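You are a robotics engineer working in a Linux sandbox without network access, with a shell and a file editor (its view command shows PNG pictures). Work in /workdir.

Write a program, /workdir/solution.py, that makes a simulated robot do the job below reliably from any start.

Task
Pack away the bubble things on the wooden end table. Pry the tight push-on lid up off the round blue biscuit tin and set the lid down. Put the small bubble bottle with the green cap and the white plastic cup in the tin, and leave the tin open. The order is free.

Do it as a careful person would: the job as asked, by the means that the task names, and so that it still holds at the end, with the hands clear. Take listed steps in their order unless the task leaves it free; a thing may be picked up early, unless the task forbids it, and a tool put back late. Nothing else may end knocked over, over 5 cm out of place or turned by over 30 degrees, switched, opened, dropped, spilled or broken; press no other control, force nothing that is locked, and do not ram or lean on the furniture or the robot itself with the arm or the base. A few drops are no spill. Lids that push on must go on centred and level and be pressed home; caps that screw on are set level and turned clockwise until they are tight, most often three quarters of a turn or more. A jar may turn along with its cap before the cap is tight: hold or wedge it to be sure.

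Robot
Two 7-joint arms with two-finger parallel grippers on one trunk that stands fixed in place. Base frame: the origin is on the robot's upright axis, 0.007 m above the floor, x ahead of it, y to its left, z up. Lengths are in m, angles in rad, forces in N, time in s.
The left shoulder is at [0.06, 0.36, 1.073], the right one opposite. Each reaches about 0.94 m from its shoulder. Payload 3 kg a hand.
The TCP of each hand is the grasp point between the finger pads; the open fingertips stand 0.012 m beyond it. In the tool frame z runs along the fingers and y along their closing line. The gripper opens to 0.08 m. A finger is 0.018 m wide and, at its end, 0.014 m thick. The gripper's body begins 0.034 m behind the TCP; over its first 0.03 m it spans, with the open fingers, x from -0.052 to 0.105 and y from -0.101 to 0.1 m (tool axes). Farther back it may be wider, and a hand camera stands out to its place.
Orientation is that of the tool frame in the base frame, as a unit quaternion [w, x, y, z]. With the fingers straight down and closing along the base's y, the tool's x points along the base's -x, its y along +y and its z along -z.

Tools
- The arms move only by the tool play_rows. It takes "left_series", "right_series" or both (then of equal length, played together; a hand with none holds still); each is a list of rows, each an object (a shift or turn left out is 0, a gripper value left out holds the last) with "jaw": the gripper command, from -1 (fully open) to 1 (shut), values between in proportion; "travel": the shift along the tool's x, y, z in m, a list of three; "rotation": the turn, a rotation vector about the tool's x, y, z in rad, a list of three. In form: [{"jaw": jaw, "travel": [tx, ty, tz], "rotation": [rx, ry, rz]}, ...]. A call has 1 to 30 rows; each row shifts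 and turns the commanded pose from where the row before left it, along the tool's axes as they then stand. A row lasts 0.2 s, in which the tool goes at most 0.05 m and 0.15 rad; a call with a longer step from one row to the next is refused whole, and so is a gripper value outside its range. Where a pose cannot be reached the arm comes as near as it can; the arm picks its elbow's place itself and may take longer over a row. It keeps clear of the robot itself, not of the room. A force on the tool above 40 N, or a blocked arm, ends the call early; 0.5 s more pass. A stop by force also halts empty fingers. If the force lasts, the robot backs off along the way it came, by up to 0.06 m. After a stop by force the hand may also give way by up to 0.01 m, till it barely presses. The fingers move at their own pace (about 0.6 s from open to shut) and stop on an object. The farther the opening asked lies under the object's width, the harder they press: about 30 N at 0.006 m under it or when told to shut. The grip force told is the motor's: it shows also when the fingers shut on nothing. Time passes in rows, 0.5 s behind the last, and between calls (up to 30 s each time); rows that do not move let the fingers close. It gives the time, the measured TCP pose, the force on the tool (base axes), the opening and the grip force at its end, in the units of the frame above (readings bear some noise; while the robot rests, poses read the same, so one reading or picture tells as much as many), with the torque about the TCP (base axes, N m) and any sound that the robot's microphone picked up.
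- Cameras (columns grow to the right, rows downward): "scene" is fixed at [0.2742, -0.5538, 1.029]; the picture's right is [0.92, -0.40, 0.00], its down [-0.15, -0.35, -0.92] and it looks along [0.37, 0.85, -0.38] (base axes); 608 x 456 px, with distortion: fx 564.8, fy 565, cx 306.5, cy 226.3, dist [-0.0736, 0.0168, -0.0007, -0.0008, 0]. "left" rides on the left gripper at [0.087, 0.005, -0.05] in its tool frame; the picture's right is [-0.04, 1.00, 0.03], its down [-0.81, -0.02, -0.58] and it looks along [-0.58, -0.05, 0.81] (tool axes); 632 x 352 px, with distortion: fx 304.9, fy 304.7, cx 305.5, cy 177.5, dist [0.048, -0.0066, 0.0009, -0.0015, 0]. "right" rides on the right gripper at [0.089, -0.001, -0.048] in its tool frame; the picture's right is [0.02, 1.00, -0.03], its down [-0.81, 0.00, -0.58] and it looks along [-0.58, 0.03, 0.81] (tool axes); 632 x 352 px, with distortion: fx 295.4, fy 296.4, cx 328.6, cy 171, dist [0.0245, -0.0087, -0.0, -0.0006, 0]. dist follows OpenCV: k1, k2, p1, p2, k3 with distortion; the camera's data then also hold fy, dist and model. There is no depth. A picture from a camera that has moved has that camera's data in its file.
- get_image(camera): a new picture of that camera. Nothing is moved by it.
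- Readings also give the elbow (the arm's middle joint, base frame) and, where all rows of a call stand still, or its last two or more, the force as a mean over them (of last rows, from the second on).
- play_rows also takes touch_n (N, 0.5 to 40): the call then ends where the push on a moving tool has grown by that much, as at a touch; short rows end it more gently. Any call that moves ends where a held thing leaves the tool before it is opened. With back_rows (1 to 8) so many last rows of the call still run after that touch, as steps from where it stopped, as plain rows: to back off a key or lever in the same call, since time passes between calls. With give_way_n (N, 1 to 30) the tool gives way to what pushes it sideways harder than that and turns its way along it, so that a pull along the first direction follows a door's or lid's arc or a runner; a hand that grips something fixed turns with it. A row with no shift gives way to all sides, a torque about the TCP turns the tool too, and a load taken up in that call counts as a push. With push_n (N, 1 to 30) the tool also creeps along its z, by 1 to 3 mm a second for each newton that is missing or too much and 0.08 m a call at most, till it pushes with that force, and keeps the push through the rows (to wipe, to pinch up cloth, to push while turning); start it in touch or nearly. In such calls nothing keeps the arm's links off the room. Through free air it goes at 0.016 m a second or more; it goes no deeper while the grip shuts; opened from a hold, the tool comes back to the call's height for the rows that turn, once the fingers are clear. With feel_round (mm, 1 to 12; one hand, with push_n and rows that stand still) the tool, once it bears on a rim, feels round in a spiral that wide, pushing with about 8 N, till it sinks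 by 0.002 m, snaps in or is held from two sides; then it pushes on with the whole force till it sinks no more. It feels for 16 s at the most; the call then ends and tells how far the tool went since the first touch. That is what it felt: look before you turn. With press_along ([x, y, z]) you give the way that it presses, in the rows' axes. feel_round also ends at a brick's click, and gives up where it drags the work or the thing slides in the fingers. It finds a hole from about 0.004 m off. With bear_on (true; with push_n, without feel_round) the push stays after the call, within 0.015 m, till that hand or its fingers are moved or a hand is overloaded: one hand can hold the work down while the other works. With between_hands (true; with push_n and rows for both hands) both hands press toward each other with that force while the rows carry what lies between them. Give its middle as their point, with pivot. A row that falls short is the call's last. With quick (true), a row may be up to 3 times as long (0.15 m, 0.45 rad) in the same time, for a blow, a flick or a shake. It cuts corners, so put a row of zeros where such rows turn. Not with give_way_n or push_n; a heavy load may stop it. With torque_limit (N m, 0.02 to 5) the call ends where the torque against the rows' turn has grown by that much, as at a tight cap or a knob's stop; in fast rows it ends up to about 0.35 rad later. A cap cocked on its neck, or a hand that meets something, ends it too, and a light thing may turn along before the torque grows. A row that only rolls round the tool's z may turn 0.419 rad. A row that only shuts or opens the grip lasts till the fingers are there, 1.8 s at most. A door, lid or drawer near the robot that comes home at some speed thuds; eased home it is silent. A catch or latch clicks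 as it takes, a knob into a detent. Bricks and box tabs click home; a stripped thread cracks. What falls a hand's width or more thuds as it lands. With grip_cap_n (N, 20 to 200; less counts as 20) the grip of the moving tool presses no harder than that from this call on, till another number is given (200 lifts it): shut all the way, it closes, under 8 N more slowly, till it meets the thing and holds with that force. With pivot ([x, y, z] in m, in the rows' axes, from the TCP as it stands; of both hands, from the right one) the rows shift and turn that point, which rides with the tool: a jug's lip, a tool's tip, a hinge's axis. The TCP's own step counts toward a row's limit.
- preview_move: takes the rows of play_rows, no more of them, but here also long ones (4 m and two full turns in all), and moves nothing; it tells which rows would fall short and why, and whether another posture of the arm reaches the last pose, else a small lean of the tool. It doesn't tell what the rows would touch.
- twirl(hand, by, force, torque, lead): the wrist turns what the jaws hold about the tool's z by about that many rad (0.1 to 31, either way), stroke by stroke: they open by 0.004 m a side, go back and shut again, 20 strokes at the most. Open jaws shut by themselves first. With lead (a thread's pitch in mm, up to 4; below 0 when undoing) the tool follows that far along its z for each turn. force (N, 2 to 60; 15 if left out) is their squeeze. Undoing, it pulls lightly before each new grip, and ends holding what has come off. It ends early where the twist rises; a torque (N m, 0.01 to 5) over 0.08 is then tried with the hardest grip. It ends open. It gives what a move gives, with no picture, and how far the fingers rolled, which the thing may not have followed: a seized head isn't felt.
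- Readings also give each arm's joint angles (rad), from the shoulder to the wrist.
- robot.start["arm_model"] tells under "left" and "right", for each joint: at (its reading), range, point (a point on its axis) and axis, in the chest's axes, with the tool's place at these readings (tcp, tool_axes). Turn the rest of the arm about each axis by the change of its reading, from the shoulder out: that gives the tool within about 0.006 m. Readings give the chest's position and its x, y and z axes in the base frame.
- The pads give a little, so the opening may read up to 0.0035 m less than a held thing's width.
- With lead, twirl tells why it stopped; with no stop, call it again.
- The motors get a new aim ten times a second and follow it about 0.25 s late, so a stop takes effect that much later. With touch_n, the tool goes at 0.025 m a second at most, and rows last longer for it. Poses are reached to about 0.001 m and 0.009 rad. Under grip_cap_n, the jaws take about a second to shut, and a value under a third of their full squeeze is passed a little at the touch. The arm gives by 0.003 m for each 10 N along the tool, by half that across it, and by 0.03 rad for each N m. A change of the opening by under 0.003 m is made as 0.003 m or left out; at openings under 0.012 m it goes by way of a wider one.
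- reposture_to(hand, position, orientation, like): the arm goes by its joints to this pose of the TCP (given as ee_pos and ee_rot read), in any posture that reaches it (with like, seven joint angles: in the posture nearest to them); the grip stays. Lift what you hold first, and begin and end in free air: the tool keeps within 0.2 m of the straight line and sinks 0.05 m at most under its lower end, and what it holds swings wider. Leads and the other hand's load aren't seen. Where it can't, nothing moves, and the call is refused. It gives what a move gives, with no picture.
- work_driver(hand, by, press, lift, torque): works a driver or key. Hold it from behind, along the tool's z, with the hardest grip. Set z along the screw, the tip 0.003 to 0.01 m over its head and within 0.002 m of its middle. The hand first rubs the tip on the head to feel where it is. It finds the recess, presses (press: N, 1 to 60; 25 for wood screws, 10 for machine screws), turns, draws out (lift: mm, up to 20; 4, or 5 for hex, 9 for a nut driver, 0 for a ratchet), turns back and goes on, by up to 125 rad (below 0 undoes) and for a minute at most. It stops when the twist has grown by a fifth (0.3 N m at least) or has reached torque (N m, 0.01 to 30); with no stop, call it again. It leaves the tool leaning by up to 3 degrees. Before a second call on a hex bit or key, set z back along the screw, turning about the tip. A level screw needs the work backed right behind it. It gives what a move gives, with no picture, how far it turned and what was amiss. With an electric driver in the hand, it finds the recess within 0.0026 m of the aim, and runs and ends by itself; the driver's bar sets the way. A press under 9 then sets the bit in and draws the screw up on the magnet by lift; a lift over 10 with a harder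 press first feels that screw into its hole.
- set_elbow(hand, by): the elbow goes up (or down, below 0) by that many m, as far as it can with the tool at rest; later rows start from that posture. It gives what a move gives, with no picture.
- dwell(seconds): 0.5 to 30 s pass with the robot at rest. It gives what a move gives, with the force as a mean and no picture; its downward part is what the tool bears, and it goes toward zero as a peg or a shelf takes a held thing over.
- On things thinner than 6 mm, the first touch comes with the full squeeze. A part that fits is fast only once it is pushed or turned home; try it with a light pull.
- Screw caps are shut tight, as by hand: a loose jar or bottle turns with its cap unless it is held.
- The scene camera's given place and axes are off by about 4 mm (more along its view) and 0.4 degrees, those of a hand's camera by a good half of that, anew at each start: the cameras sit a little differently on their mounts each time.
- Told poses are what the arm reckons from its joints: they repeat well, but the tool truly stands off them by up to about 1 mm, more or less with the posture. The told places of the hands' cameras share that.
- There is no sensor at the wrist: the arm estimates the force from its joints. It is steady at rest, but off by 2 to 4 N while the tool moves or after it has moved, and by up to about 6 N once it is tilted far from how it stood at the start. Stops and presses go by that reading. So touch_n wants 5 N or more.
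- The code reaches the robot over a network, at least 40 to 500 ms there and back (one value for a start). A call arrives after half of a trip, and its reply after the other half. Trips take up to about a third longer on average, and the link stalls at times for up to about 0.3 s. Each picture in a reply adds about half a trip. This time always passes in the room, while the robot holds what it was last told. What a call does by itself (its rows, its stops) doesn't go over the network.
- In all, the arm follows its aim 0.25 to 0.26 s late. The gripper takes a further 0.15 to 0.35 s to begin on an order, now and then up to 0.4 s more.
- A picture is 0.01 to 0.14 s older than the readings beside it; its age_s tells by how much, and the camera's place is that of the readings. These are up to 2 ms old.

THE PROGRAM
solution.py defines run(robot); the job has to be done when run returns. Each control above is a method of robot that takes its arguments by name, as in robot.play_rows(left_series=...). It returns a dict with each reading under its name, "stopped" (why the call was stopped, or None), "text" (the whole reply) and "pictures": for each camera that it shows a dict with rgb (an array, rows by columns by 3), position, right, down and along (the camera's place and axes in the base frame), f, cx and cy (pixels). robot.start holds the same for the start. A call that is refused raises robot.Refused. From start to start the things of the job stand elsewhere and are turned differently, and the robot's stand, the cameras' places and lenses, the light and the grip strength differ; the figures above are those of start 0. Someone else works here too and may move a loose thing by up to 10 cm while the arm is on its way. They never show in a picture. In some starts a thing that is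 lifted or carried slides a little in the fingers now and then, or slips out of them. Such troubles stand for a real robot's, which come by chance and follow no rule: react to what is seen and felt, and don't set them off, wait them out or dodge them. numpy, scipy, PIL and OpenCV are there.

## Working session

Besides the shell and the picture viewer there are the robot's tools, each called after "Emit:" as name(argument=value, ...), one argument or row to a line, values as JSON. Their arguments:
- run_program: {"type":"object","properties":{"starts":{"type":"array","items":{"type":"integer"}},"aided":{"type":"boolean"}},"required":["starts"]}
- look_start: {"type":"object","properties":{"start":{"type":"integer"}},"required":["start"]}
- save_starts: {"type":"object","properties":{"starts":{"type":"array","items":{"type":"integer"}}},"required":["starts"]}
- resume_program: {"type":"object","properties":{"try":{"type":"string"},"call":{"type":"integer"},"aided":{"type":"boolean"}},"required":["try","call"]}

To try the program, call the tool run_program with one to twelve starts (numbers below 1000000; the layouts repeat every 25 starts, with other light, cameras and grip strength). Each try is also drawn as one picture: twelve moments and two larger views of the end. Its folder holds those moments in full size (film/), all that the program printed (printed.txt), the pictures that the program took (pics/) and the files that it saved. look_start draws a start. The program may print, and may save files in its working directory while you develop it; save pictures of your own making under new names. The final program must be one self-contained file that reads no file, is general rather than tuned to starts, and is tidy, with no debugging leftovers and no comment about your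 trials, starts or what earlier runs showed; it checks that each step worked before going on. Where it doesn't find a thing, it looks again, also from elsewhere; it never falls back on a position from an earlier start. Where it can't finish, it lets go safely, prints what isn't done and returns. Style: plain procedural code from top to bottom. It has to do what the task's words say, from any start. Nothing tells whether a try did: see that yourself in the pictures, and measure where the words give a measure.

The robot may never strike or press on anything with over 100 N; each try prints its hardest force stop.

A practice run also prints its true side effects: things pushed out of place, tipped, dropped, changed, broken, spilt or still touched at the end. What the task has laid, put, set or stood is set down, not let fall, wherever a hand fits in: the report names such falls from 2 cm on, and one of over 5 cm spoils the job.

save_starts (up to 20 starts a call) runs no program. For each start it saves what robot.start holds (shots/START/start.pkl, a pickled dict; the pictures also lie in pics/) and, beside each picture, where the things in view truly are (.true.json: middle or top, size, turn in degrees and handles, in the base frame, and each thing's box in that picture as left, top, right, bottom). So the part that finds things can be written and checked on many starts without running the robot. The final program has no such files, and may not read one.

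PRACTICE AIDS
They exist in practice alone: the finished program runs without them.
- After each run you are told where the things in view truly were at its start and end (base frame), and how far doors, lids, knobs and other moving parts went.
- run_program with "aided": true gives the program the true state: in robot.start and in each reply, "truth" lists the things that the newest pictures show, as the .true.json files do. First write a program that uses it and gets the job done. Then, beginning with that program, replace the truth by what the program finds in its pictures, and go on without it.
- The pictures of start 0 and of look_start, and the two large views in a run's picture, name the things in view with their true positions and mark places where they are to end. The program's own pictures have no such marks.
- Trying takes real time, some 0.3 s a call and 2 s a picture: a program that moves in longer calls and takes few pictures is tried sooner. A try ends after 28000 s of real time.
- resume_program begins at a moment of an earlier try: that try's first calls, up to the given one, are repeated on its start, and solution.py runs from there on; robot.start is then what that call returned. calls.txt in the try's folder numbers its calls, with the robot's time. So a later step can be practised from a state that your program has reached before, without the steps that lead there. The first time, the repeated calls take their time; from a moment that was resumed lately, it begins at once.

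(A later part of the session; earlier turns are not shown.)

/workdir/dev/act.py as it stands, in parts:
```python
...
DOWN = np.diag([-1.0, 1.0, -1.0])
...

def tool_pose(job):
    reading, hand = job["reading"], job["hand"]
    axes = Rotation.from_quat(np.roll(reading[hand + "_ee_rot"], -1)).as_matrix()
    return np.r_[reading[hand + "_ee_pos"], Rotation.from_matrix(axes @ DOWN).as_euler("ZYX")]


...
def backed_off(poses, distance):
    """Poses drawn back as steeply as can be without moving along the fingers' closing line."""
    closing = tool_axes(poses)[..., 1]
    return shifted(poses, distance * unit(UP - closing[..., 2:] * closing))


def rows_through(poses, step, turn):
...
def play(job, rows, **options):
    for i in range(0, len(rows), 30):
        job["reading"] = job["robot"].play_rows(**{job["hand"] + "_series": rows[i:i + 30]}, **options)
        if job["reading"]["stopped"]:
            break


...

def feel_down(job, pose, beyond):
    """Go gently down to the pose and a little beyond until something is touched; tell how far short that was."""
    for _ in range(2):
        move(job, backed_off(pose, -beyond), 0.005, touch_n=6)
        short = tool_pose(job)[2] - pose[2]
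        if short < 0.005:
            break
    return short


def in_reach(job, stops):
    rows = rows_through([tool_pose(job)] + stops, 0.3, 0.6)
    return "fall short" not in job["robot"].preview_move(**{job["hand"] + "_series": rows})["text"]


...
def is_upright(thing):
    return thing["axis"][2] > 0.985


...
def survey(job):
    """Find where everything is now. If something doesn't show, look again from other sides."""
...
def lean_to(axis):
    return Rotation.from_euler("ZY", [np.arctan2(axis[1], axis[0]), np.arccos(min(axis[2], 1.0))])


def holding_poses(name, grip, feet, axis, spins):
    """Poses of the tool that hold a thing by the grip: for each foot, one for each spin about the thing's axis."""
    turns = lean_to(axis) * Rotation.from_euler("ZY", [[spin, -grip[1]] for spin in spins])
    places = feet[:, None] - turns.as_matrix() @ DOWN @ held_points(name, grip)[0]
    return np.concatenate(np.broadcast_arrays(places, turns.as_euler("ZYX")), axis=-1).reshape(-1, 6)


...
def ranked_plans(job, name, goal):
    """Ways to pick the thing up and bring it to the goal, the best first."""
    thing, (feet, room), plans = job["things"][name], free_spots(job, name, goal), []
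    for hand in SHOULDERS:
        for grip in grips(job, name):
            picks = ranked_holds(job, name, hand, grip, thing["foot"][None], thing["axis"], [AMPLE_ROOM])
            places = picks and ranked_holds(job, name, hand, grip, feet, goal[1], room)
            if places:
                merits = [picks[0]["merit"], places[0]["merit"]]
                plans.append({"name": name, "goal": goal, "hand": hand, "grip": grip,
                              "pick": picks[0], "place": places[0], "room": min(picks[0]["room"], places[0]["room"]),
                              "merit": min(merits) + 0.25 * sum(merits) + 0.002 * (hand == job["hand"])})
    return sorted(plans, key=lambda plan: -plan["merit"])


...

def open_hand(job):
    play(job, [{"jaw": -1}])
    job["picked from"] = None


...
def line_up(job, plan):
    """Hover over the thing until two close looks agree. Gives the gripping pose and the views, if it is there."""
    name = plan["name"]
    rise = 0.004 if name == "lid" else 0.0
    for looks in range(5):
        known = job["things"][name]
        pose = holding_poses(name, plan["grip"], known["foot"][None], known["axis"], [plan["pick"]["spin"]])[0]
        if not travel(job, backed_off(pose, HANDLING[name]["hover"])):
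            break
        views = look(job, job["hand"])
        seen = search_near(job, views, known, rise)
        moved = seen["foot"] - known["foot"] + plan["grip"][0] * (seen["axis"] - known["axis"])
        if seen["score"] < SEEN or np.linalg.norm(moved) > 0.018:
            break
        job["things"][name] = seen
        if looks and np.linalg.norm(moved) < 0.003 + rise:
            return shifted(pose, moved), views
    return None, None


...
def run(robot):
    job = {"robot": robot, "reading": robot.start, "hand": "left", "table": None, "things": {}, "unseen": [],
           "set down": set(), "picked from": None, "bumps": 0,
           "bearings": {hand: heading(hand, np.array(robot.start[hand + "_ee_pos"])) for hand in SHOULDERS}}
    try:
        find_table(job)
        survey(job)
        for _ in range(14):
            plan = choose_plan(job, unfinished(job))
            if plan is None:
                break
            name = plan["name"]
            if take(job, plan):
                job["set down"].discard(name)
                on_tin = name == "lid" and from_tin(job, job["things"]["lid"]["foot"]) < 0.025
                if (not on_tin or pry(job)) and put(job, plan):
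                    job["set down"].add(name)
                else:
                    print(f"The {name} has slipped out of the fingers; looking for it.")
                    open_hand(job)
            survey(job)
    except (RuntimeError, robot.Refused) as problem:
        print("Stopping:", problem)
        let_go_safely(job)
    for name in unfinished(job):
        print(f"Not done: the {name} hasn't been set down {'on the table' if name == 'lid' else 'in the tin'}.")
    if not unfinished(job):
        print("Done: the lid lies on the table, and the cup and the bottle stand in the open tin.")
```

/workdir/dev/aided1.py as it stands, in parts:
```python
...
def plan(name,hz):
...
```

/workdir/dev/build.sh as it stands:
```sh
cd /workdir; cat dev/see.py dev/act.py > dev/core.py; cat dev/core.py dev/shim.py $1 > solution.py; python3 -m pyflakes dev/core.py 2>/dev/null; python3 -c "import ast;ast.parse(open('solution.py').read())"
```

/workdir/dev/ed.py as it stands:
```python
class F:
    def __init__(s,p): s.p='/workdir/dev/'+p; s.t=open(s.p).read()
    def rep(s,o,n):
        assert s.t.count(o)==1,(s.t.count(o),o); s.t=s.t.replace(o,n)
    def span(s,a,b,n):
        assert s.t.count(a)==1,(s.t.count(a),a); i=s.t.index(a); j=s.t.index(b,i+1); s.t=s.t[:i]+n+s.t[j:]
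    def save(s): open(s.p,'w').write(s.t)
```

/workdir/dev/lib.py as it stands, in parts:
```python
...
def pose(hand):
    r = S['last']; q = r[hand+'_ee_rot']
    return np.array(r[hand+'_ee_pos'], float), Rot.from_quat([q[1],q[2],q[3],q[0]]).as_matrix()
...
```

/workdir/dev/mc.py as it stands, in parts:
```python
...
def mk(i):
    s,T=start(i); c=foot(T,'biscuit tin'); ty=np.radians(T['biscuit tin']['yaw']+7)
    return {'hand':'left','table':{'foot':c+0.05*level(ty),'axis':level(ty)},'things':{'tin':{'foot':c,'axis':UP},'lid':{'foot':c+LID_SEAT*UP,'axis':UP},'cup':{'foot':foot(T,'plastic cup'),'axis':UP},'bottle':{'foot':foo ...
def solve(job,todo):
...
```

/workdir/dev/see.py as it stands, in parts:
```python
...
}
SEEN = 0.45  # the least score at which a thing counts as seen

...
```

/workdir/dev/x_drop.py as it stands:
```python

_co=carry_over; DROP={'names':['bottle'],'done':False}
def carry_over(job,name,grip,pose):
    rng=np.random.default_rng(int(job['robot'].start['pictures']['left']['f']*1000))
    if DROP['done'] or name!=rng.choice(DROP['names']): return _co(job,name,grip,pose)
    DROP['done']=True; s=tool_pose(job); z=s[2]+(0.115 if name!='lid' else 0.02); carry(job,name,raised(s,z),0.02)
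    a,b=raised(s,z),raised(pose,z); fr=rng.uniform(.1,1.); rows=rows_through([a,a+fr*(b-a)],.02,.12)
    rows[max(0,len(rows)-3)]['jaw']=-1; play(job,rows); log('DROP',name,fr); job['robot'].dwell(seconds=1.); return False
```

```bash
cd /workdir && for r in 401 404; do echo == $r; sed -n '/DROP/,$p' runs/014_start$r/log.txt | grep -v "near 2\|search . \(tin\|lid\|cup\)\| cup " | head -22 | cut -c1-215; done; echo == 412; grep -n -i "force" runs/014_start412/calls.txt | head -5 | cut -c1-200;  sed -n '/DROP/,$p' runs/014_start412/log.txt | grep -v "near 2\|search . \(tin\|lid\|cup\)" | head -5| cut -c1-215;  grep "play" runs/014_start412/log.txt | cut -c1-200
```

```text
== 401
  82.7 DROP bottle 0.8168870638236401
  84.4 PRINT The bottle has slipped out of the fingers; looking for it.
  85.3   play left 1 -1 [0.6554, 0.0992, 0.785] w 0.08 F [-0.3, 1.5, -2.2]  []
  89.1 search 3 bottle [0.689 0.013 0.569] ax [ 0.708 -0.706  0.   ] score 0.67 total 1.65 ERR [-1.9 -0.3  3.4] tilt 89 1.7s
  95.1 PLAN ['cup', 'bottle'] ('cup', 'the tin', '1.0', 'right', 8, 0.0, '[ 0.728 -0.133  0.617 -0.873 -0.14  -0.   ]', '0.013', '[ 0.586  0.127  0.621  0.698 -0.14  -0.   ]', '0.014') table [0.653 0.115 0.541] 0.78
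 105.7 feel [ 0.73  -0.133  0.617 -0.873 -0.14  -0.   ] short 0.0004
 108.2   play right 1 1 [0.7304, -0.1342, 0.6181] w 0.0632 F [1.1, 0.3, -1.5]  []
 121.1   play right 26 None [0.5868, 0.1269, 0.622] w 0.0628 F [2.3, 0.5, 0.1] stopped in row 24 (right hand): the force on the tool changed by as much as was asked; the []
 121.1 feel [ 0.586  0.127  0.621  0.698 -0.14  -0.   ] short 0.0006
 123.9   play right 1 -1 [0.5869, 0.1269, 0.6221] w 0.0796 F [2.3, 0.4, -0.1]  []
 129.5 search 3 bottle [0.683 0.018 0.569] ax [ 0.713 -0.701  0.   ] score 0.70 total 2.06 ERR [-7.5  4.9  3.4] tilt 89 1.7s
 129.5 PLAN ['bottle'] ('bottle', 'the table', '0.0', 'right', -90, 0.0, '[ 0.696  0.005  0.569  2.364  0.    -0.   ]', '0.014', '[ 0.658 -0.116  0.569 -0.5    0.    -0.   ]', '0.006') table [0.653 0.115 0.541] 0.78
 139.9 near 1 bottle [0.694 0.008 0.569] ax [ 0.721 -0.693  0.   ] score 0.37 total 0.37 ERR [ 4.5 -4.3  3.4] tilt 89
 139.9 PRINT The bottle isn't where it was seen; looking again.
 147.0 search 3 bottle [0.683 0.018 0.569] ax [ 0.71  -0.704  0.   ] score 0.71 total 2.09 ERR [-7.5  5.   3.4] tilt 89 1.7s
 147.0 PLAN ['bottle'] ('bottle', 'the table', '0.0', 'right', -90, 0.0, '[ 0.696  0.005  0.569  2.36   0.    -0.   ]', '0.015', '[ 0.658 -0.116  0.569 -0.5    0.    -0.   ]', '0.006') table [0.653 0.115 0.541] 0.78
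 157.3 near 1 bottle [0.695 0.007 0.569] ax [ 0.723 -0.691  0.   ] score 0.37 total 0.37 ERR [ 5.6 -4.6  3.4] tilt 89
 157.3 PRINT The bottle isn't where it was seen; looking again.
 164.5 search 3 bottle [0.683 0.018 0.569] ax [ 0.711 -0.704  0.   ] score 0.70 total 2.07 ERR [-7.6  4.9  3.4] tilt 89 1.6s
 164.5 PLAN ['bottle'] ('bottle', 'the table', '0.0', 'right', -90, 0.0, '[ 0.696  0.005  0.569  2.361 -0.    -0.   ]', '0.015', '[ 0.658 -0.116  0.569 -0.5    0.    -0.   ]', '0.006') table [0.653 0.115 0.541] 0.78
 174.7 near 1 bottle [0.695 0.008 0.569] ax [ 0.723 -0.691  0.   ] score 0.38 total 0.38 ERR [ 5.2 -4.3  3.4] tilt 89
 174.7 PRINT The bottle isn't where it was seen; looking again.
== 404
  96.5 DROP bottle 0.2706237032998852
  98.1 PRINT The bottle has slipped out of the fingers; looking for it.
  98.9   play left 1 -1 [0.6605, 0.0509, 0.7671] w 0.08 F [0.9, -0.2, -0.4]  []
 101.6 search 3 bottle [ 0.729 -0.022  0.552] ax [0.854 0.521 0.   ] score 0.72 total 1.96 ERR [ 1.5 -1.3  1.5] tilt 89 1.9s
 109.4 PLAN ['bottle'] ('bottle', 'the table', '0.0', 'right', 105, 0.008, '[ 0.743 -0.013  0.559  0.548 -0.262 -0.   ]', '0.020', '[ 0.588 -0.039  0.559 -0.688 -0.258  0.181]', '0.010') table [0.656 0.131 0.524] 0.
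 114.0 near 1 bottle [ 0.733 -0.02   0.552] ax [0.839 0.544 0.   ] score 0.67 total 0.67 ERR [3.8 2.1 1.5] tilt 89
 115.2 near 1 bottle [ 0.732 -0.019  0.552] ax [0.84  0.542 0.   ] score 0.67 total 0.67 ERR [3.4 2.4 1.5] tilt 89
 118.5 feel [ 0.746 -0.011  0.559  0.575 -0.262  0.   ] short 0.0003
 118.5 near 1 bottle [ 0.732 -0.019  0.552] ax [0.848 0.529 0.   ] score 0.10 total 0.10 ERR [4.  2.4 1.5] tilt 89
 120.7   play right 1 1 [0.7456, -0.0101, 0.5598] w 0.0503 F [-0.4, 0.5, 1.6]  []
 125.1 grip bottle [0.018 1.833 0.008] -> [0.018 1.833 0.008] true tilt 91 rel [ 0.04  -0.027 -0.011]
 128.7   play right 12 None [0.5884, -0.037, 0.5589] w 0.0503 F [0.0, 1.7, -1.5] stopped in row 11 (right hand): the force on the tool changed by as much as was asked; the []
 128.7 feel [ 0.588 -0.039  0.559 -0.688 -0.258  0.181] short -0.0002
 131.2   play right 1 -1 [0.5887, -0.0372, 0.5592] w 0.08 F [-0.4, 0.9, -0.1]  []
 131.2 PRINT Set the bottle down on the table.
 138.9 search 3 bottle [ 0.575 -0.025  0.552] ax [ 0.796 -0.605  0.   ] score 0.74 total 1.94 ERR [ 2.  -0.1  1.5] tilt 89 1.6s
 138.9 preview right hand would fall short: row 9, 10 (row 9: joint 2 at its end (1 is at the shoulder); short by 0.004 m and 0.087 rad; another posture of the arm r
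 138.9 preview right hand would fall short: row 9, 10 (row 9: joint 2 at its end (1 is at the shoulder); short by 0.005 m and 0.087 rad; another posture of the arm r
 138.9 PLAN ['bottle'] ('bottle', 'the table', '0.0', 'right', -90, 0.0, '[ 0.589 -0.036  0.552  2.491  0.     0.   ]', '0.013', '[ 0.66  -0.1    0.552 -0.5    0.    -0.   ]', '0.010') table [0.656 0.131 0.524] 0.68
 148.7 near 1 bottle [ 0.578 -0.027  0.552] ax [ 0.787 -0.617  0.   ] score 0.43 total 0.43 ERR [ 4.  -2.7  1.5] tilt 89
 148.7 PRINT The bottle isn't where it was seen; looking again.
 155.5 search 3 bottle [ 0.575 -0.025  0.552] ax [ 0.795 -0.606  0.   ] score 0.73 total 1.93 ERR [ 2.  -0.1  1.5] tilt 89 1.8s
== 412
 112.2 DROP bottle 0.14527170725953598
 114.0 PRINT The bottle has slipped out of the fingers; looking for it.
 115.0   play left 1 -1 [0.701, 0.1562, 0.7763] w 0.0799 F [0.0, -0.5, 1.0]  []
 118.4 search 3 bottle [0.704 0.154 0.533] ax [0. 0. 1.] score 0.72 total 2.04 ERR [-1.1 -1.3  0.9] tilt 0 0.6s
 118.4 PLAN ['bottle'] ('bottle', 'the tin', '1.0', 'left', 0, 0.0, '[ 0.704  0.154  0.661 -0.349  0.     0.   ]', '0.020', '[ 0.53   0.208  0.665 -0.349  0.     0.   ]', '0.018') table [0.611 0.162 0.533] 0.84 0.8s
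  24.7   play left 24 None [0.5728, 0.1925, 0.6339] w 0.0799 F [0.5, 0.0, 1.0] stopped in row 22 (left hand): the force on the tool passed its limit at 40 N (the reading []
  27.4   play left 1 1 [0.5731, 0.1928, 0.6345] w 0.0202 F [-0.1, 0.0, 0.7]  ['heard: pop']
  44.0   play left 30 None [0.5552, -0.0209, 0.5633] w 0.0202 F [-0.2, 0.3, 0.0] stopped in row 28 (left hand): the force on the tool changed by as much as was asked; the  []
  47.6   play left 1 -1 [0.5553, -0.0209, 0.5633] w 0.0799 F [-0.1, 0.5, 0.6]  []
  70.9   play left 1 1 [0.7068, 0.0033, 0.6088] w 0.0623 F [-0.1, -0.3, 2.3]  []
  83.5   play left 26 None [0.6112, 0.1791, 0.6124] w 0.0619 F [0.9, 0.1, 1.6] stopped in row 25 (left hand): the force on the tool changed by as much as was asked; the  []
  86.5   play left 1 -1 [0.6103, 0.1798, 0.6123] w 0.0799 F [1.0, 0.2, 1.5]  []
 108.2   play left 1 1 [0.7309, 0.1479, 0.661] w 0.0421 F [0.7, -0.2, 1.3]  []
 112.2   play left 2 -1 [0.701, 0.1562, 0.7764] w 0.0799 F [0.0, -0.6, 1.0]  ['heard: thud']
 115.0   play left 1 -1 [0.701, 0.1562, 0.7763] w 0.0799 F [0.0, -0.5, 1.0]  []
 134.3   play left 1 1 [0.7052, 0.1544, 0.661] w 0.0421 F [0.3, 0.7, 1.4]  []
 146.9   play left 28 None [0.5297, 0.2079, 0.6649] w 0.0421 F [-0.2, 0.3, 0.4] stopped in row 26 (left hand): the force on the tool changed by as much as was asked; the  []
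 149.9   play left 1 -1 [0.5297, 0.2079, 0.665] w 0.0799 F [-0.3, 0.1, 1.6]  []
```

```bash
cd /workdir && python3 - <<'E'
import sys; sys.path.insert(0,'dev')
from ed import F
a=F('act.py')
a.rep('''def tool_pose(job):''','''def angles_of(turns):
    """Yaw, pitch and roll of rotation matrices."""
    return np.stack([np.arctan2(turns[..., 1, 0], turns[..., 0, 0]), -np.arcsin(np.clip(turns[..., 2, 0], -1, 1)),
                     np.arctan2(turns[..., 2, 1], turns[..., 2, 2])], axis=-1)


def tool_pose(job):''')
a.rep('Rotation.from_matrix(axes @ DOWN).as_euler("ZYX")','angles_of(axes @ DOWN)')
a.rep('''    turns = lean_to(axis) * Rotation.from_euler("ZY", [[spin, -grip[1]] for spin in spins])
    places = feet[:, None] - turns.as_matrix() @''','''    turns = (lean_to(axis) * Rotation.from_euler("ZY", [[spin, -grip[1]] for spin in spins])).as_matrix()
    places = feet[:, None] - turns @''')
a.rep('turns.as_euler("ZYX")','angles_of(turns)')
a.span('def feel_down','def in_reach','''def feel_down(job, pose, beyond):
    """Go down to the pose and a little beyond, at last slowly, until something is touched; tell how far short."""
    near = backed_off(pose, 0.012)
    for _ in range(2):
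        now = tool_pose(job)
        rows = rows_through([now, near], 0.005, 0.12) if now[2] > near[2] else []
        play(job, rows + rows_through([near if rows else now, backed_off(pose, -beyond)], 0.002, 0.12), touch_n=6)
        short = tool_pose(job)[2] - pose[2]
        if short < 0.005:
            break
    return short


''')
a.rep('''        if seen["score"] < SEEN or np.linalg.norm(moved) > 0.018:''','''        if seen["score"] < (SEEN if is_upright(known) else PARTLY_SEEN) or np.linalg.norm(moved) > 0.018:''')
a.rep('''                merits = [picks[0]["merit"], places[0]["merit"]]
                plans.append({"name": name, "goal": goal, "hand": hand, "grip": grip,
                              "pick": picks[0], "place": places[0], "room": min(picks[0]["room"], places[0]["room"]),
                              "merit": min(merits) + 0.25 * sum(merits) + 0.002 * (hand == job["hand"])})
''','''                merits = [picks[0]["merit"], places[0]["merit"]]
                liking = 0.002 * (hand == job["hand"]) - 0.003 * job["misses"].count((name, hand, grip))
                plans.append({"name": name, "goal": goal, "hand": hand, "grip": grip,
                              "pick": picks[0], "place": places[0], "room": min(picks[0]["room"], places[0]["room"]),
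                              "merit": min(merits) + 0.25 * sum(merits) + liking})
''')
a.rep('''                    open_hand(job)
            survey(job)''','''                    open_hand(job)
            else:
                job["misses"].append((name, plan["hand"], plan["grip"]))
            survey(job)''')
a.rep('"bumps": 0,','"bumps": 0, "misses": [],')
a.save()
s=F('see.py'); s.rep('SEEN = 0.45  # the least score at which a thing counts as seen','SEEN, PARTLY_SEEN = 0.45, 0.28  # the least scores at which a thing counts as that'); s.save()
E
sed -i "s/return {'hand':'left',/return {'misses':[],'hand':'left',/" dev/mc.py
sed -i "s/'names':\['bottle'\]/'names':['cup']/" dev/x_drop.py; bash dev/build.sh dev/x_drop.py
```

```text
(no output)
```

Emit:
run_program(
  starts=[414,415,416,417,419,420,421,422],
  aided=true,
)

```text
start 414: the program ran to its end; ended at 164 s after 109 calls; force stops 0; side effects: none; picture: runs/015_start414/film.png
truly, at the start (base frame, m): biscuit tin middle [0.58, 0.113, 0.572], turned -45.0 degrees; bubble bottle middle [0.808, 0.071, 0.598], turned 18.0 degrees; plastic cup middle [0.593, -0.108, 0.575], turned 74.0 degrees; lid middle [0.58, 0.113, 0.618], turned -45.0 degrees; bubble bottle cap middle [0.808, 0.071, 0.658], turned 18.0 degrees
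truly, at the end (base frame, m): biscuit tin middle [0.58, 0.113, 0.572], turned -45.0 degrees; bubble bottle middle [0.617, 0.08, 0.602], turned 8.0 degrees; plastic cup middle [0.541, 0.126, 0.579], turned 104.0 degrees; bubble bottle cap middle [0.617, 0.08, 0.662], turned 8.0 degrees; lid middle [0.389, 0.03, 0.547], turned -105.0 degrees
truly, parts that move: recliner sofa door side release lever turns from 0 (shut) to 35 (open) degrees: -0 at the start, -0 to -0 on the way, -0 at the end
Set the lid down on the table.
The cup has slipped out of the fingers; looking for it.
Set the cup down in the tin.
Set the bottle down in the tin.
Done: the lid lies on the table, and the cup and the bottle stand in the open tin.

start 415: the program ran to its end; ended at 200 s after 140 calls; force stops 0; side effects: none; picture: runs/015_start415/film.png
truly, at the start (base frame, m): biscuit tin middle [0.599, 0.102, 0.567], turned -47.0 degrees; bubble bottle middle [0.748, -0.113, 0.593], turned -21.0 degrees; plastic cup middle [0.598, -0.121, 0.57], turned 61.0 degrees; bubble bottle cap middle [0.748, -0.113, 0.653], turned -21.0 degrees; lid middle [0.599, 0.102, 0.613], turned -47.0 degrees
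truly, at the end (base frame, m): biscuit tin middle [0.598, 0.102, 0.567], turned -47.0 degrees; bubble bottle middle [0.641, 0.084, 0.597], turned 40.0 degrees; plastic cup middle [0.56, 0.114, 0.574], turned 87.0 degrees; bubble bottle cap middle [0.641, 0.084, 0.657], turned 40.0 degrees; lid middle [0.403, 0.023, 0.542], turned -104.0 degrees
Set the lid down on the table.
The cup has slipped out of the fingers; looking for it.
The cup isn't where it was seen; looking again.
Set the cup down in the tin.
The bottle has slipped out of the fingers; looking for it.
Set the bottle down in the tin.
Done: the lid lies on the table, and the cup and the bottle stand in the open tin.

start 416: the program ran to its end; ended at 228 s after 164 calls; force stops 0; side effects: none; picture: runs/015_start416/film.png
truly, at the start (base frame, m): biscuit tin middle [0.65, 0.186, 0.567], turned -39.0 degrees; bubble bottle middle [0.584, -0.04, 0.593], turned 95.0 degrees; plastic cup middle [0.706, -0.125, 0.57], turned -69.0 degrees; bubble bottle cap middle [0.584, -0.04, 0.653], turned 95.0 degrees; lid middle [0.65, 0.186, 0.613], turned -39.0 degrees
truly, at the end (base frame, m): biscuit tin middle [0.65, 0.186, 0.567], turned -39.0 degrees; bubble bottle middle [0.64, 0.15, 0.597], turned 164.0 degrees; plastic cup middle [0.658, 0.235, 0.574], turned -144.0 degrees; bubble bottle cap middle [0.64, 0.15, 0.657], turned 164.0 degrees
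Set the lid down on the table.
The cup has slipped out of the fingers; looking for it.
Set the bottle down in the tin.
Set the cup down on the table.
Set the cup down on the table.
Set the cup down in the tin.
Done: the lid lies on the table, and the cup and the bottle stand in the open tin.

start 417: the program ran to its end; ended at 328 s after 232 calls; force stops 0; side effects: none; picture: runs/015_start417/film.png
truly, at the start (base frame, m): biscuit tin middle [0.616, 0.222, 0.57], turned -40.0 degrees; bubble bottle middle [0.788, 0.178, 0.595], turned 44.0 degrees; plastic cup middle [0.733, -0.027, 0.572], turned -131.0 degrees; lid middle [0.616, 0.222, 0.615], turned -40.0 degrees; bubble bottle cap middle [0.788, 0.178, 0.655], turned 44.0 degrees
truly, at the end (base frame, m): biscuit tin middle [0.615, 0.217, 0.57], turned -40.0 degrees; bubble bottle middle [0.656, 0.217, 0.599], turned 44.0 degrees; plastic cup middle [0.562, -0.173, 0.262], turned -153.0 degrees; bubble bottle cap middle [0.656, 0.217, 0.659], turned 44.0 degrees
truly, parts that move: recliner sofa door side release lever turns from 0 (shut) to 35 (open) degrees: -0 at the start, -0 to -0 on the way, -0 at the end
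Set the lid down on the table.
The cup has slipped out of the fingers; looking for it.
The cup has slipped out of the fingers; looking for it.
The cup isn't where it was seen; looking again.
The cup isn't where it was seen; looking again.
The cup isn't where it was seen; looking again.
Set the bottle down in the tin.
The cup isn't where it was seen; looking again.
The cup isn't where it was seen; looking again.
The cup isn't where it was seen; looking again.
The cup isn't where it was seen; looking again.
The cup isn't where it was seen; looking again.
The cup isn't where it was seen; looking again.
The cup isn't where it was seen; looking again.
Not done: the cup hasn't been set down in the tin.

start 419: the program ran to its end; ended at 149 s after 117 calls; force stops 0; side effects: none; picture: runs/015_start419/film.png
truly, at the start (base frame, m): biscuit tin middle [0.68, 0.057, 0.57], turned -51.0 degrees; bubble bottle middle [0.771, -0.146, 0.595], turned -29.0 degrees; plastic cup middle [0.585, -0.123, 0.573], turned 63.0 degrees; bubble bottle cap middle [0.771, -0.146, 0.655], turned -29.0 degrees; lid middle [0.68, 0.057, 0.615], turned -51.0 degrees
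truly, at the end (base frame, m): biscuit tin middle [0.68, 0.058, 0.57], turned -51.0 degrees; bubble bottle middle [0.649, 0.03, 0.599], turned -20.0 degrees; plastic cup middle [0.721, 0.04, 0.577], turned 150.0 degrees; bubble bottle cap middle [0.649, 0.03, 0.659], turned -20.0 degrees; lid middle [0.48, -0.011, 0.544], turned -51.0 degrees
Set the lid down on the table.
The cup has slipped out of the fingers; looking for it.
Set the cup down in the tin.
Something has shifted; choosing the bottle's place anew.
Set the bottle down in the tin.
Done: the lid lies on the table, and the cup and the bottle stand in the open tin.

start 420: the program ran to its end; ended at 155 s after 122 calls; force stops 0; side effects: plastic cup was dropped, not set down; plastic cup was let fall 11 cm into its place; picture: runs/015_start420/film.png
truly, at the start (base frame, m): biscuit tin middle [0.587, 0.128, 0.581], turned -44.0 degrees; bubble bottle middle [0.8, 0.108, 0.606], turned 149.0 degrees; plastic cup middle [0.647, -0.076, 0.584], turned -101.0 degrees; lid middle [0.587, 0.128, 0.626], turned -44.0 degrees
truly, at the end (base frame, m): biscuit tin middle [0.586, 0.127, 0.581], turned -44.0 degrees; bubble bottle middle [0.638, 0.141, 0.61], turned 149.0 degrees; plastic cup middle [0.553, 0.095, 0.588], turned -107.0 degrees; bubble bottle cap middle [0.638, 0.141, 0.67], turned 149.0 degrees; lid middle [0.403, 0.034, 0.555], turned -54.0 degrees
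truly, parts that move: recliner sofa door side release lever turns from 0 (shut) to 35 (open) degrees: -0 at the start, -0 to -0 on the way, -0 at the end
Set the lid down on the table.
The cup isn't where it was seen; looking again.
The cup has slipped out of the fingers; looking for it.
Set the cup down in the tin.
Set the bottle down in the tin.
Done: the lid lies on the table, and the cup and the bottle stand in the open tin.

start 421: the program ran to its end; ended at 110 s after 84 calls; force stops 0; side effects: plastic cup was dropped, not set down; plastic cup was let fall 13 cm into its place; picture: runs/015_start421/film.png
truly, at the start (base frame, m): biscuit tin middle [0.632, 0.079, 0.572], turned -46.0 degrees; bubble bottle middle [0.736, -0.105, 0.597], turned 19.0 degrees; plastic cup middle [0.656, -0.167, 0.574], turned -113.0 degrees; bubble bottle cap middle [0.736, -0.105, 0.657], turned 19.0 degrees; lid middle [0.632, 0.079, 0.617], turned -46.0 degrees
truly, at the end (base frame, m): biscuit tin middle [0.633, 0.081, 0.572], turned -46.0 degrees; bubble bottle middle [0.676, 0.067, 0.601], turned 30.0 degrees; plastic cup middle [0.602, 0.075, 0.561], turned 175.0 degrees; bubble bottle cap middle [0.676, 0.067, 0.661], turned 30.0 degrees; lid middle [0.434, -0.001, 0.546], turned -106.0 degrees
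Set the lid down on the table.
The cup has slipped out of the fingers; looking for it.
Set the bottle down in the tin.
Not done: the cup hasn't been set down in the tin.

start 422: the program ran to its end; ended at 694 s after 479 calls; force stops 0; side effects: bubble bottle/cap was dropped, not set down; picture: runs/015_start422/film.png
truly, at the start (base frame, m): biscuit tin middle [0.599, 0.209, 0.577], turned -40.0 degrees; bubble bottle middle [0.704, 0.035, 0.603], turned 76.0 degrees; plastic cup middle [0.598, -0.025, 0.58], turned 153.0 degrees; lid middle [0.599, 0.209, 0.623], turned -40.0 degrees; bubble bottle cap middle [0.704, 0.035, 0.663], turned 76.0 degrees
truly, at the end (base frame, m): biscuit tin middle [0.599, 0.209, 0.577], turned -40.0 degrees; bubble bottle middle [0.477, 0.074, 0.562], turned -117.0 degrees; plastic cup middle [0.635, 0.195, 0.584], turned 132.0 degrees; bubble bottle cap middle [0.425, 0.103, 0.563], turned -117.0 degrees
truly, parts that move: recliner sofa door side release lever turns from 0 (shut) to 35 (open) degrees: -0 at the start, -0 to -0 on the way, -0 at the end
Set the lid down on the table.
The cup isn't where it was seen; looking again.
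The cup has slipped out of the fingers; looking for it.
Set the cup down in the tin.
The bottle has slipped out of the fingers; looking for it.
The bottle has slipped out of the fingers; looking for it.
Something has shifted; choosing the bottle's place anew.
Set the bottle down on the table.
Set the bottle down on the table.
Set the bottle down on the table.
Set the bottle down on the table.
Set the bottle down on the table.
Set the bottle down on the table.
Set the bottle down on the table.
Set the bottle down on the table.
Not done: the bottle hasn't been set down in the tin.
```

```bash
cd /workdir && echo == 422; sed -n '/Set the cup down in/,$p' runs/015_start422/log.txt | grep -v "near 2\|search . \(tin\|lid\|cup\)\| cup \|feel" | sed 's/ table \[.*//; s/stopped in row//; s/(1 is at the shoulder)//; s/hand would fall short//' | head -52 | cut -c1-190; echo == 417;  sed -n '/DROP/,$p' runs/015_start417/log.txt | grep -v "near 2\|search . \(tin\|lid\|bottle\)" | sed 's/ table \[.*//'| head -22 | cut -c1-190; echo == 419; grep -B5 shifted runs/015_start419/log.txt | cut -c1-170
```

```text
== 422
 133.8 search 3 bottle [0.703 0.033 0.537] ax [0. 0. 1.] score 0.83 total 2.13 ERR [-0.8 -1.9  2.5] tilt 0 0.5s
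 133.8 PLAN ['bottle'] ('bottle', 'the tin', '1.0', 'left', 0, 0.0, '[ 0.703  0.033  0.665 -0.524  0.     0.   ]', '0.020', '[ 0.552  0.225  0.669 -0.349  0.     0.   ]', '0.018')
 140.8 near 1 bottle [0.705 0.033 0.537] ax [0. 0. 1.] score 0.85 total 0.85 ERR [ 1.1 -1.9  2.5] tilt 0
 142.1 near 1 bottle [0.705 0.033 0.537] ax [0. 0. 1.] score 0.85 total 0.85 ERR [ 1.1 -1.7  2.5] tilt 0
 146.6 near 1 bottle [0.705 0.033 0.537] ax [0. 0. 1.] score 0.68 total 0.68 ERR [ 1.4 -2.2  2.5] tilt 0
 148.7   play left 1 1 [0.7057, 0.033, 0.666] w 0.0422 F [0.6, 0.6, 1.0]  []
 150.2   play left 7 None [0.7058, 0.0334, 0.7304] w 0.0323 F [-0.7, -0.3, -0.2]  4 (left hand): the held thing left the tool; the commanded pose is now the  []
 151.7 PRINT The bottle has slipped out of the fingers; looking for it.
 153.2   play left 1 -1 [0.7054, 0.0332, 0.7305] w 0.08 F [-1.0, -0.6, 0.4]  []
 157.8 search 3 bottle [0.701 0.032 0.537] ax [0. 0. 1.] score 0.83 total 2.13 ERR [-0.2 -1.2  2.5] tilt 0 0.6s
 157.8 PLAN ['bottle'] ('bottle', 'the tin', '1.0', 'left', 0, 0.0, '[ 0.701  0.032  0.665 -0.524  0.     0.   ]', '0.020', '[ 0.552  0.225  0.669 -0.349  0.     0.   ]', '0.018')
 164.8 near 1 bottle [0.702 0.032 0.537] ax [0. 0. 1.] score 0.84 total 0.84 ERR [ 1.4 -1.3  2.5] tilt 0
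 166.2 near 1 bottle [0.703 0.032 0.537] ax [0. 0. 1.] score 0.85 total 0.85 ERR [ 1.6 -1.5  2.5] tilt 0
 170.7 near 1 bottle [0.703 0.031 0.537] ax [0. 0. 1.] score 0.68 total 0.68 ERR [ 1.7 -1.5  2.5] tilt 0
 172.8   play left 1 1 [0.7027, 0.0319, 0.6657] w 0.0422 F [0.2, 0.0, -1.2]  []
 177.1   play left 10 None [0.6074, 0.1544, 0.7899] w 0.0205 F [1.1, -1.6, -0.9]  7 (left hand): the held thing left the tool; the commanded pose is now the  ['heard: thud']
 178.5 PRINT The bottle has slipped out of the fingers; looking for it.
 180.0   play left 1 -1 [0.6072, 0.1544, 0.7898] w 0.08 F [0.7, -0.9, -0.3]  []
 182.9 search 3 bottle [0.645 0.104 0.566] ax [ 0.349 -0.937  0.   ] score 0.73 total 1.93 ERR [-0.5 -0.7  3.5] tilt 89 1.9s
 188.3 preview right : row 14, 15 (row 14: joint 5, 7 at its end ; short by 0.033 m and 0.349 rad; another posture of the 
 188.3 preview right : row 14 (row 14: joint 2, 6 at its end ; short by 0.042 m and 0.0 rad; another posture of the arm re
 188.3 preview right : row 13 (row 13: joint 2, 7 at its end ; short by 0.114 m and 0.017 rad; another posture of the arm 
 188.3 preview right : row 13 (row 13: joint 2, 7 at its end ; short by 0.112 m and 0.017 rad; another posture of the arm 
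 188.3 PLAN ['bottle'] ('bottle', 'the table', '0.0', 'right', 90, 0.0, '[ 0.689 -0.016  0.566 -1.214 -0.     0.   ]', '0.016', '[ 0.407  0.121  0.565  2.642 -0.     0.   ]', '0.010')
 196.2 near 1 bottle [0.641 0.107 0.566] ax [ 0.369 -0.929  0.   ] score 0.58 total 0.58 ERR [-2.9  2.4  3.5] tilt 89
 197.6 near 1 bottle [0.641 0.107 0.566] ax [ 0.372 -0.928  0.   ] score 0.64 total 0.64 ERR [-2.9  2.5  3.5] tilt 89
 202.1 near 1 bottle [0.653 0.092 0.566] ax [ 0.337 -0.942  0.   ] score 0.23 total 0.23 ERR [  7.1 -13.3   3.5] tilt 89
 204.6   play right 1 1 [0.6884, -0.0125, 0.566] w 0.0422 F [-0.9, -2.6, 0.4]  []
 215.0 grip bottle [0.128 1.571 0.   ] -> [0.124 1.309 0.   ] true tilt 81 rel [ 0.049 -0.027 -0.012]
 215.0 PRINT Something has shifted; choosing the bottle's place anew.
 218.2 grip bottle [0.124 1.309 0.   ] -> [0.124 1.309 0.   ] true tilt 96 rel [ 0.05  -0.028  0.003]
 223.5   play right 22 None [0.4296, 0.0996, 0.5633] w 0.0421 F [-0.4, 0.1, -2.7]  16 (right hand): the force on the tool changed by as much as was asked; the []
 226.3   play right 1 -1 [0.4297, 0.0998, 0.5632] w 0.08 F [-0.1, 0.0, -0.8]  []
 226.3 PRINT Set the bottle down on the table.
 233.7 search 3 bottle [0.541 0.036 0.566] ax [-0.868  0.496  0.   ] score 0.80 total 1.83 ERR [0.1 0.1 3.5] tilt 89 1.9s
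 233.7 PLAN ['bottle'] ('bottle', 'the tin', '1.0', 'right', 75, 0.0, '[ 0.43   0.1    0.566  2.622  0.262 -0.   ]', '0.014', '[ 0.591  0.256  0.669  1.047 -1.309 -0.   ]', '0.006')
 243.3 near 1 bottle [0.542 0.035 0.566] ax [-0.859  0.511  0.   ] score 0.68 total 0.68 ERR [ 1.8 -0.5  3.5] tilt 89
 244.7 near 1 bottle [0.542 0.035 0.566] ax [-0.859  0.512  0.   ] score 0.69 total 0.69 ERR [ 1.7 -0.5  3.5] tilt 89
 249.2 near 1 bottle [0.541 0.033 0.566] ax [-0.855  0.519  0.   ] score 0.28 total 0.28 ERR [ 1.4 -1.7  3.5] tilt 89
 251.7   play right 1 1 [0.4322, 0.0998, 0.5659] w 0.0422 F [-0.5, -0.1, 0.7]  []
 261.2 grip bottle [0.128 1.309 0.   ] -> [0.128 1.309 0.   ] true tilt 2 rel [ 0.002  0.003 -0.059]
 270.0 preview right : row 2, 3 (row 2: joint 2, 6 at its end ; short by 0.083 m and 0.524 rad; another posture of the arm
 270.0 preview right : row 2, 3 (row 2: joint 2, 6 at its end ; short by 0.083 m and 0.524 rad; another posture of the arm
 270.0 preview right : row 2, 3, 4, 5 (row 2: joint 2, 6 at its end ; short by 0.083 m and 0.401 rad; another posture of t
 270.0 preview right : row 2, 3, 4 (row 2: joint 2, 6 at its end ; short by 0.114 m and 0.506 rad; another posture of the 
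 270.0 preview right : row 2, 3, 4, 5 (row 2: joint 2, 6 at its end ; short by 0.076 m and 0.401 rad; another posture of t
 270.0 preview right : row 2, 3, 4 (row 2: joint 2, 6 at its end ; short by 0.111 m and 0.506 rad; another posture of the 
 270.0 preview right : row 2, 3, 4, 5 (row 2: joint 2, 6 at its end ; short by 0.084 m and 0.524 rad; another posture of t
 270.0 preview right : row 2, 3, 4 (row 2: joint 2, 6 at its end ; short by 0.121 m and 0.506 rad; another posture of the 
 270.0 preview right : row 2, 3, 4, 5 (row 2: joint 2, 6 at its end ; short by 0.089 m and 0.401 rad; another posture of t
 278.4 grip bottle [0.128 1.309 0.   ] -> [0.128 1.309 0.   ] true tilt 88 rel [ 0.05  -0.028 -0.004]
 289.6   play right 20 None [0.4268, 0.1014, 0.566] w 0.0422 F [0.7, -1.1, 0.3]  13 (right hand): the force on the tool changed by as much as was asked; the []
== 417
  66.3 DROP cup 0.3496696510454007
  67.9 PRINT The cup has slipped out of the fingers; looking for it.
  68.8   play left 1 -1 [0.7014, 0.0517, 0.7193] w 0.0799 F [0.6, -1.6, -2.5]  []
  73.2 search 3 cup [0.706 0.022 0.529] ax [0. 0. 1.] score 0.92 total 2.31 ERR [-4.5 -0.8  2.5] tilt 0 0.3s
  73.2 PLAN ['cup', 'bottle'] ('cup', 'the tin', '1.0', 'left', 8, 0.0, '[ 0.706  0.022  0.605 -0.349 -0.14   0.   ]', '0.020', '[ 0.653  0.203  0.609 -0.349 -0.14   0.   ]', '0.018')
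  82.0 near 1 cup [0.706 0.019 0.529] ax [0. 0. 1.] score 0.94 total 0.94 ERR [-4.  -3.9  2.5] tilt 0
  83.1 near 1 cup [0.706 0.019 0.529] ax [0. 0. 1.] score 0.93 total 0.93 ERR [-4.1 -3.9  2.5] tilt 0
  87.4 feel [ 0.706  0.019  0.605 -0.349 -0.14   0.   ] short 0.0007
  87.4 near 1 cup [0.706 0.019 0.529] ax [0. 0. 1.] score 0.59 total 0.59 ERR [-3.9 -3.6  2.5] tilt 0
  89.3   play left 1 1 [0.707, 0.0191, 0.6065] w 0.0634 F [-0.5, -1.1, 1.2]  []
  93.5   play left 8 None [0.6728, 0.1352, 0.7195] w 0.0518 F [1.4, -2.7, -1.1] stopped in row 6 (left hand): the held thing left the tool; the commanded pose is now the  ['heard: thud']
  94.9 PRINT The cup has slipped out of the fingers; looking for it.
  96.9   play left 1 -1 [0.6726, 0.1354, 0.7195] w 0.0799 F [0.7, -0.9, -1.8]  []
 100.8 search 3 cup [0.557 0.178 0.533] ax [0. 0. 1.] score 0.38 total 0.92 ERR [ -5.4 350.7 316.5] tilt 83 0.9s
 106.4 search 4 cup [0.556 0.178 0.533] ax [0. 0. 1.] score 0.38 total 1.17 ERR [ -6.3 351.3 316.5] tilt 83 1.3s
 115.5 search 5 cup [0.553 0.245 0.558] ax [0.114 0.234 0.966] score 0.49 total 1.54 ERR [ -3.5 428.1 339.1] tilt 83 1.5s
 115.5 PLAN ['cup', 'bottle'] ('cup', 'the tin', '1.0', 'left', -12, 0.0, '[ 0.562  0.262  0.631 -1.178  0.037 -0.201]', '0.013', '[ 0.577  0.229  0.609 -0.349  0.209  0.   ]', '0.019')
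 123.3 near 1 cup [0.551 0.233 0.558] ax [0.116 0.377 0.919] score 0.74 total 0.74 ERR [ -6.2 423.  337. ] tilt 83
 125.1 near 1 cup [0.589 0.251 0.558] ax [0.151 0.406 0.901] score 0.48 total 0.48 ERR [ 33.5 442.6 336.2] tilt 83
 125.1 PRINT The cup isn't where it was seen; looking again.
 130.4 search 3 cup [0.557 0.177 0.533] ax [0. 0. 1.] score 0.38 total 0.90 ERR [ -4.6 349.8 316.5] tilt 83 1.0s
 136.0 search 4 cup [0.556 0.179 0.533] ax [0. 0. 1.] score 0.38 total 1.17 ERR [ -6.  351.6 316.5] tilt 83 1.3s
== 419
 126.5   play right 1 1 [0.7702, -0.1463, 0.6583] w 0.0423 F [0.3, -1.4, -0.6]  []
 131.4 grip bottle [0.128 0.    0.   ] -> [0.128 0.    0.   ] true tilt 0 rel [ 0.     0.001 -0.063]
 131.4 near 2 tin [0.677 0.054 0.53 ] ax [0. 0. 1.] score 0.58 total 1.17 ERR [-3.  -4.1  2.5] tilt 0
 131.4 near 2 lid [ 0.479 -0.01   0.53 ] ax [0. 0. 1.] score 0.52 total 1.05 ERR [-1.3  1.   2. ] tilt 0
 131.4 near 2 cup [0.735 0.052 0.534] ax [0. 0. 1.] score 0.56 total 1.11 ERR [14.  11.8  2. ] tilt 0
 131.4 PRINT Something has shifted; choosing the bottle's place anew.
```

```bash
cd /workdir && for r in 014_start402 014_start403 014_start405 014_start410 014_start413 015_start414 015_start415 015_start419 015_start420 015_start421 014_start400; do n=$(grep DROP runs/$r/log.txt | awk '{print $3}'); echo == $r; sed -n '/DROP/,$p' runs/$r/log.txt | grep "search . $n\|PLAN.*('$n\|left the tool" | sed 's/ table \[.*//' | head -3 | cut -c1-175; done; grep "left the tool" -B1 runs/015_start415/log.txt | cut -c1-120
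```

```text
== 014_start402
 125.5 search 3 bottle [0.579 0.1   0.539] ax [0. 0. 1.] score 0.68 total 1.83 ERR [ 2.  -0.8  2.7] tilt 0 0.5s
 125.5 PLAN ['bottle'] ('bottle', 'the tin', '1.0', 'left', 0, 0.0, '[ 0.579  0.1    0.667 -0.524  0.     0.   ]', '0.020', '[ 0.56   0.154  0.667 -0.349  0.     0.   ]', '0.0
 163.3 search 3 bottle [0.562 0.153 0.539] ax [0. 0. 1.] score 0.69 total 1.91 ERR [ 2.  -0.9  2.7] tilt 0 0.5s
== 014_start403
 159.2 search 3 bottle [0.716 0.09  0.527] ax [0. 0. 1.] score 0.70 total 1.97 ERR [ 7.3 -2.   0.5] tilt 0 0.5s
 159.2 PLAN ['bottle'] ('bottle', 'the tin', '1.0', 'left', 0, 0.0, '[ 0.716  0.09   0.655 -0.349  0.     0.   ]', '0.020', '[ 0.541  0.205  0.659 -0.349  0.     0.   ]', '0.0
 206.3 search 3 bottle [0.549 0.207 0.532] ax [0. 0. 1.] score 0.49 total 1.38 ERR [8.  0.6 0.5] tilt 0 1.8s
== 014_start405
 121.5 search 3 bottle [ 0.666 -0.05   0.541] ax [0. 0. 1.] score 0.81 total 2.34 ERR [-1.4  2.2  0.6] tilt 0 0.5s
 121.5 PLAN ['bottle'] ('bottle', 'the tin', '1.0', 'left', 0, 0.0, '[ 0.666 -0.05   0.669 -0.524  0.     0.   ]', '0.020', '[ 0.665  0.116  0.673 -0.349  0.     0.   ]', '0.0
 156.0 search 3 bottle [0.665 0.118 0.545] ax [0. 0. 1.] score 0.74 total 2.01 ERR [-1.1  1.2  0.6] tilt 0 0.5s
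== 014_start410
 126.1 search 3 bottle [0.66  0.125 0.539] ax [ 0.453 -0.157  0.878] score 0.60 total 1.69 ERR [ 1.4 -1.2 -0.5] tilt 31 1.7s
 126.1 PLAN ['bottle'] ('bottle', 'the tin', '1.0', 'left', 16, 0.0, '[ 0.718  0.105  0.651 -0.333  0.221  0.   ]', '0.020', '[ 0.675  0.17   0.657 -0.349 -0.279  0.   ]', '0.
 161.4 search 3 bottle [0.674 0.171 0.529] ax [0. 0. 1.] score 0.64 total 1.68 ERR [1.5 0.2 0.8] tilt 0 1.7s
== 014_start413
 140.0 search 3 bottle [0.695 0.078 0.555] ax [ 0.443 -0.897  0.   ] score 0.76 total 1.59 ERR [0.8 0.7 2.9] tilt 89 1.8s
 148.9 PLAN ['bottle'] ('bottle', 'the table', '0.0', 'right', -90, 0.008, '[ 0.722  0.02   0.563  2.03  -0.    -0.175]', '0.015', '[ 0.635 -0.026  0.563 -0.5    0.    -0.   ]
 190.1 search 3 bottle [ 0.691 -0.056  0.555] ax [-0.865  0.502  0.   ] score 0.80 total 2.00 ERR [ 1.6 -1.6  2.9] tilt 89 1.7s
== 015_start414
  83.8 search 3 cup [ 0.599 -0.047  0.531] ax [0. 0. 1.] score 0.88 total 2.46 ERR [-1.1 -2.5  0.6] tilt 0 0.3s
  83.8 PLAN ['cup', 'bottle'] ('cup', 'the tin', '1.0', 'left', -12, 0.0, '[ 0.599 -0.047  0.607 -0.698  0.209  0.   ]', '0.020', '[ 0.54   0.126  0.611 -0.349  0.209  0.   ]'
 123.7 search 3 cup [0.54  0.125 0.535] ax [0. 0. 1.] score 0.77 total 2.16 ERR [-1.3 -0.9  0.6] tilt 0 0.3s
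== 015_start415
  80.8 search 3 cup [ 0.602 -0.097  0.526] ax [0. 0. 1.] score 0.90 total 2.64 ERR [-0.5 -3.4  0.6] tilt 0 0.3s
  80.8 PLAN ['cup', 'bottle'] ('cup', 'the tin', '1.0', 'left', 8, 0.0, '[ 0.602 -0.097  0.602 -0.698 -0.14   0.   ]', '0.020', '[ 0.636  0.086  0.606 -0.349 -0.14   0.   ]', 
  94.8 search 3 cup [ 0.508 -0.092  0.526] ax [0. 0. 1.] score 0.86 total 2.49 ERR [-1.4 -3.8  0.6] tilt 0 0.3s
== 015_start419
  71.9 search 3 cup [ 0.63  -0.071  0.53 ] ax [0. 0. 1.] score 0.78 total 1.64 ERR [-0.6 -3.5  2. ] tilt 0 0.3s
  71.9 PLAN ['cup', 'bottle'] ('cup', 'the tin', '1.0', 'left', 8, 0.0, '[ 0.63  -0.071  0.606 -1.745 -0.14   0.   ]', '0.020', '[ 0.717  0.042  0.61  -0.349 -0.14   0.   ]', 
 109.6 search 3 cup [0.723 0.039 0.534] ax [0. 0. 1.] score 0.80 total 1.81 ERR [ 1.6 -1.3  2. ] tilt 0 0.3s
== 015_start420
  84.2 search 3 cup [0.565 0.089 0.545] ax [0. 0. 1.] score 0.60 total 1.72 ERR [-2.2 -2.7  2.2] tilt 0 1.0s
  90.2 PLAN ['cup', 'bottle'] ('cup', 'the tin', '1.0', 'right', -12, 0.0, '[ 0.565  0.089  0.621  1.047  0.209 -0.   ]', '0.019', '[0.554 0.097 0.621 0.698 0.209 0.   ]', '0.
 116.5 search 3 cup [0.551 0.095 0.545] ax [0. 0. 1.] score 0.59 total 1.59 ERR [-2.4 -0.4  2.2] tilt 0 0.9s
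== 015_start421
  76.3 search 3 cup [0.595 0.029 0.554] ax [0.208 0.972 0.113] score 0.53 total 1.20 ERR [ 2.1  0.5 -2.3] tilt 84 1.0s
 109.6 search 3 cup [0.6   0.039 0.556] ax [0.047 0.879 0.475] score 0.55 total 1.23 ERR [ 0.3  3.8 16.7] tilt 84 1.0s
== 014_start400
 112.6 search 3 bottle [0.577 0.181 0.552] ax [0.666 0.746 0.   ] score 0.61 total 1.63 ERR [-5.4 -1.3 -2.3] tilt 89 1.9s
 151.0   play right 1 1 [0.7495, -0.1131, 0.6529] w 0.0422 F [-0.3, -0.2, 0.2]  []
 152.7   play right 6 None [0.7494, -0.113, 0.7218] w 0.0048 F [-0.4, 0.6, -0.3] stopped in row 4 (right hand): the held
```

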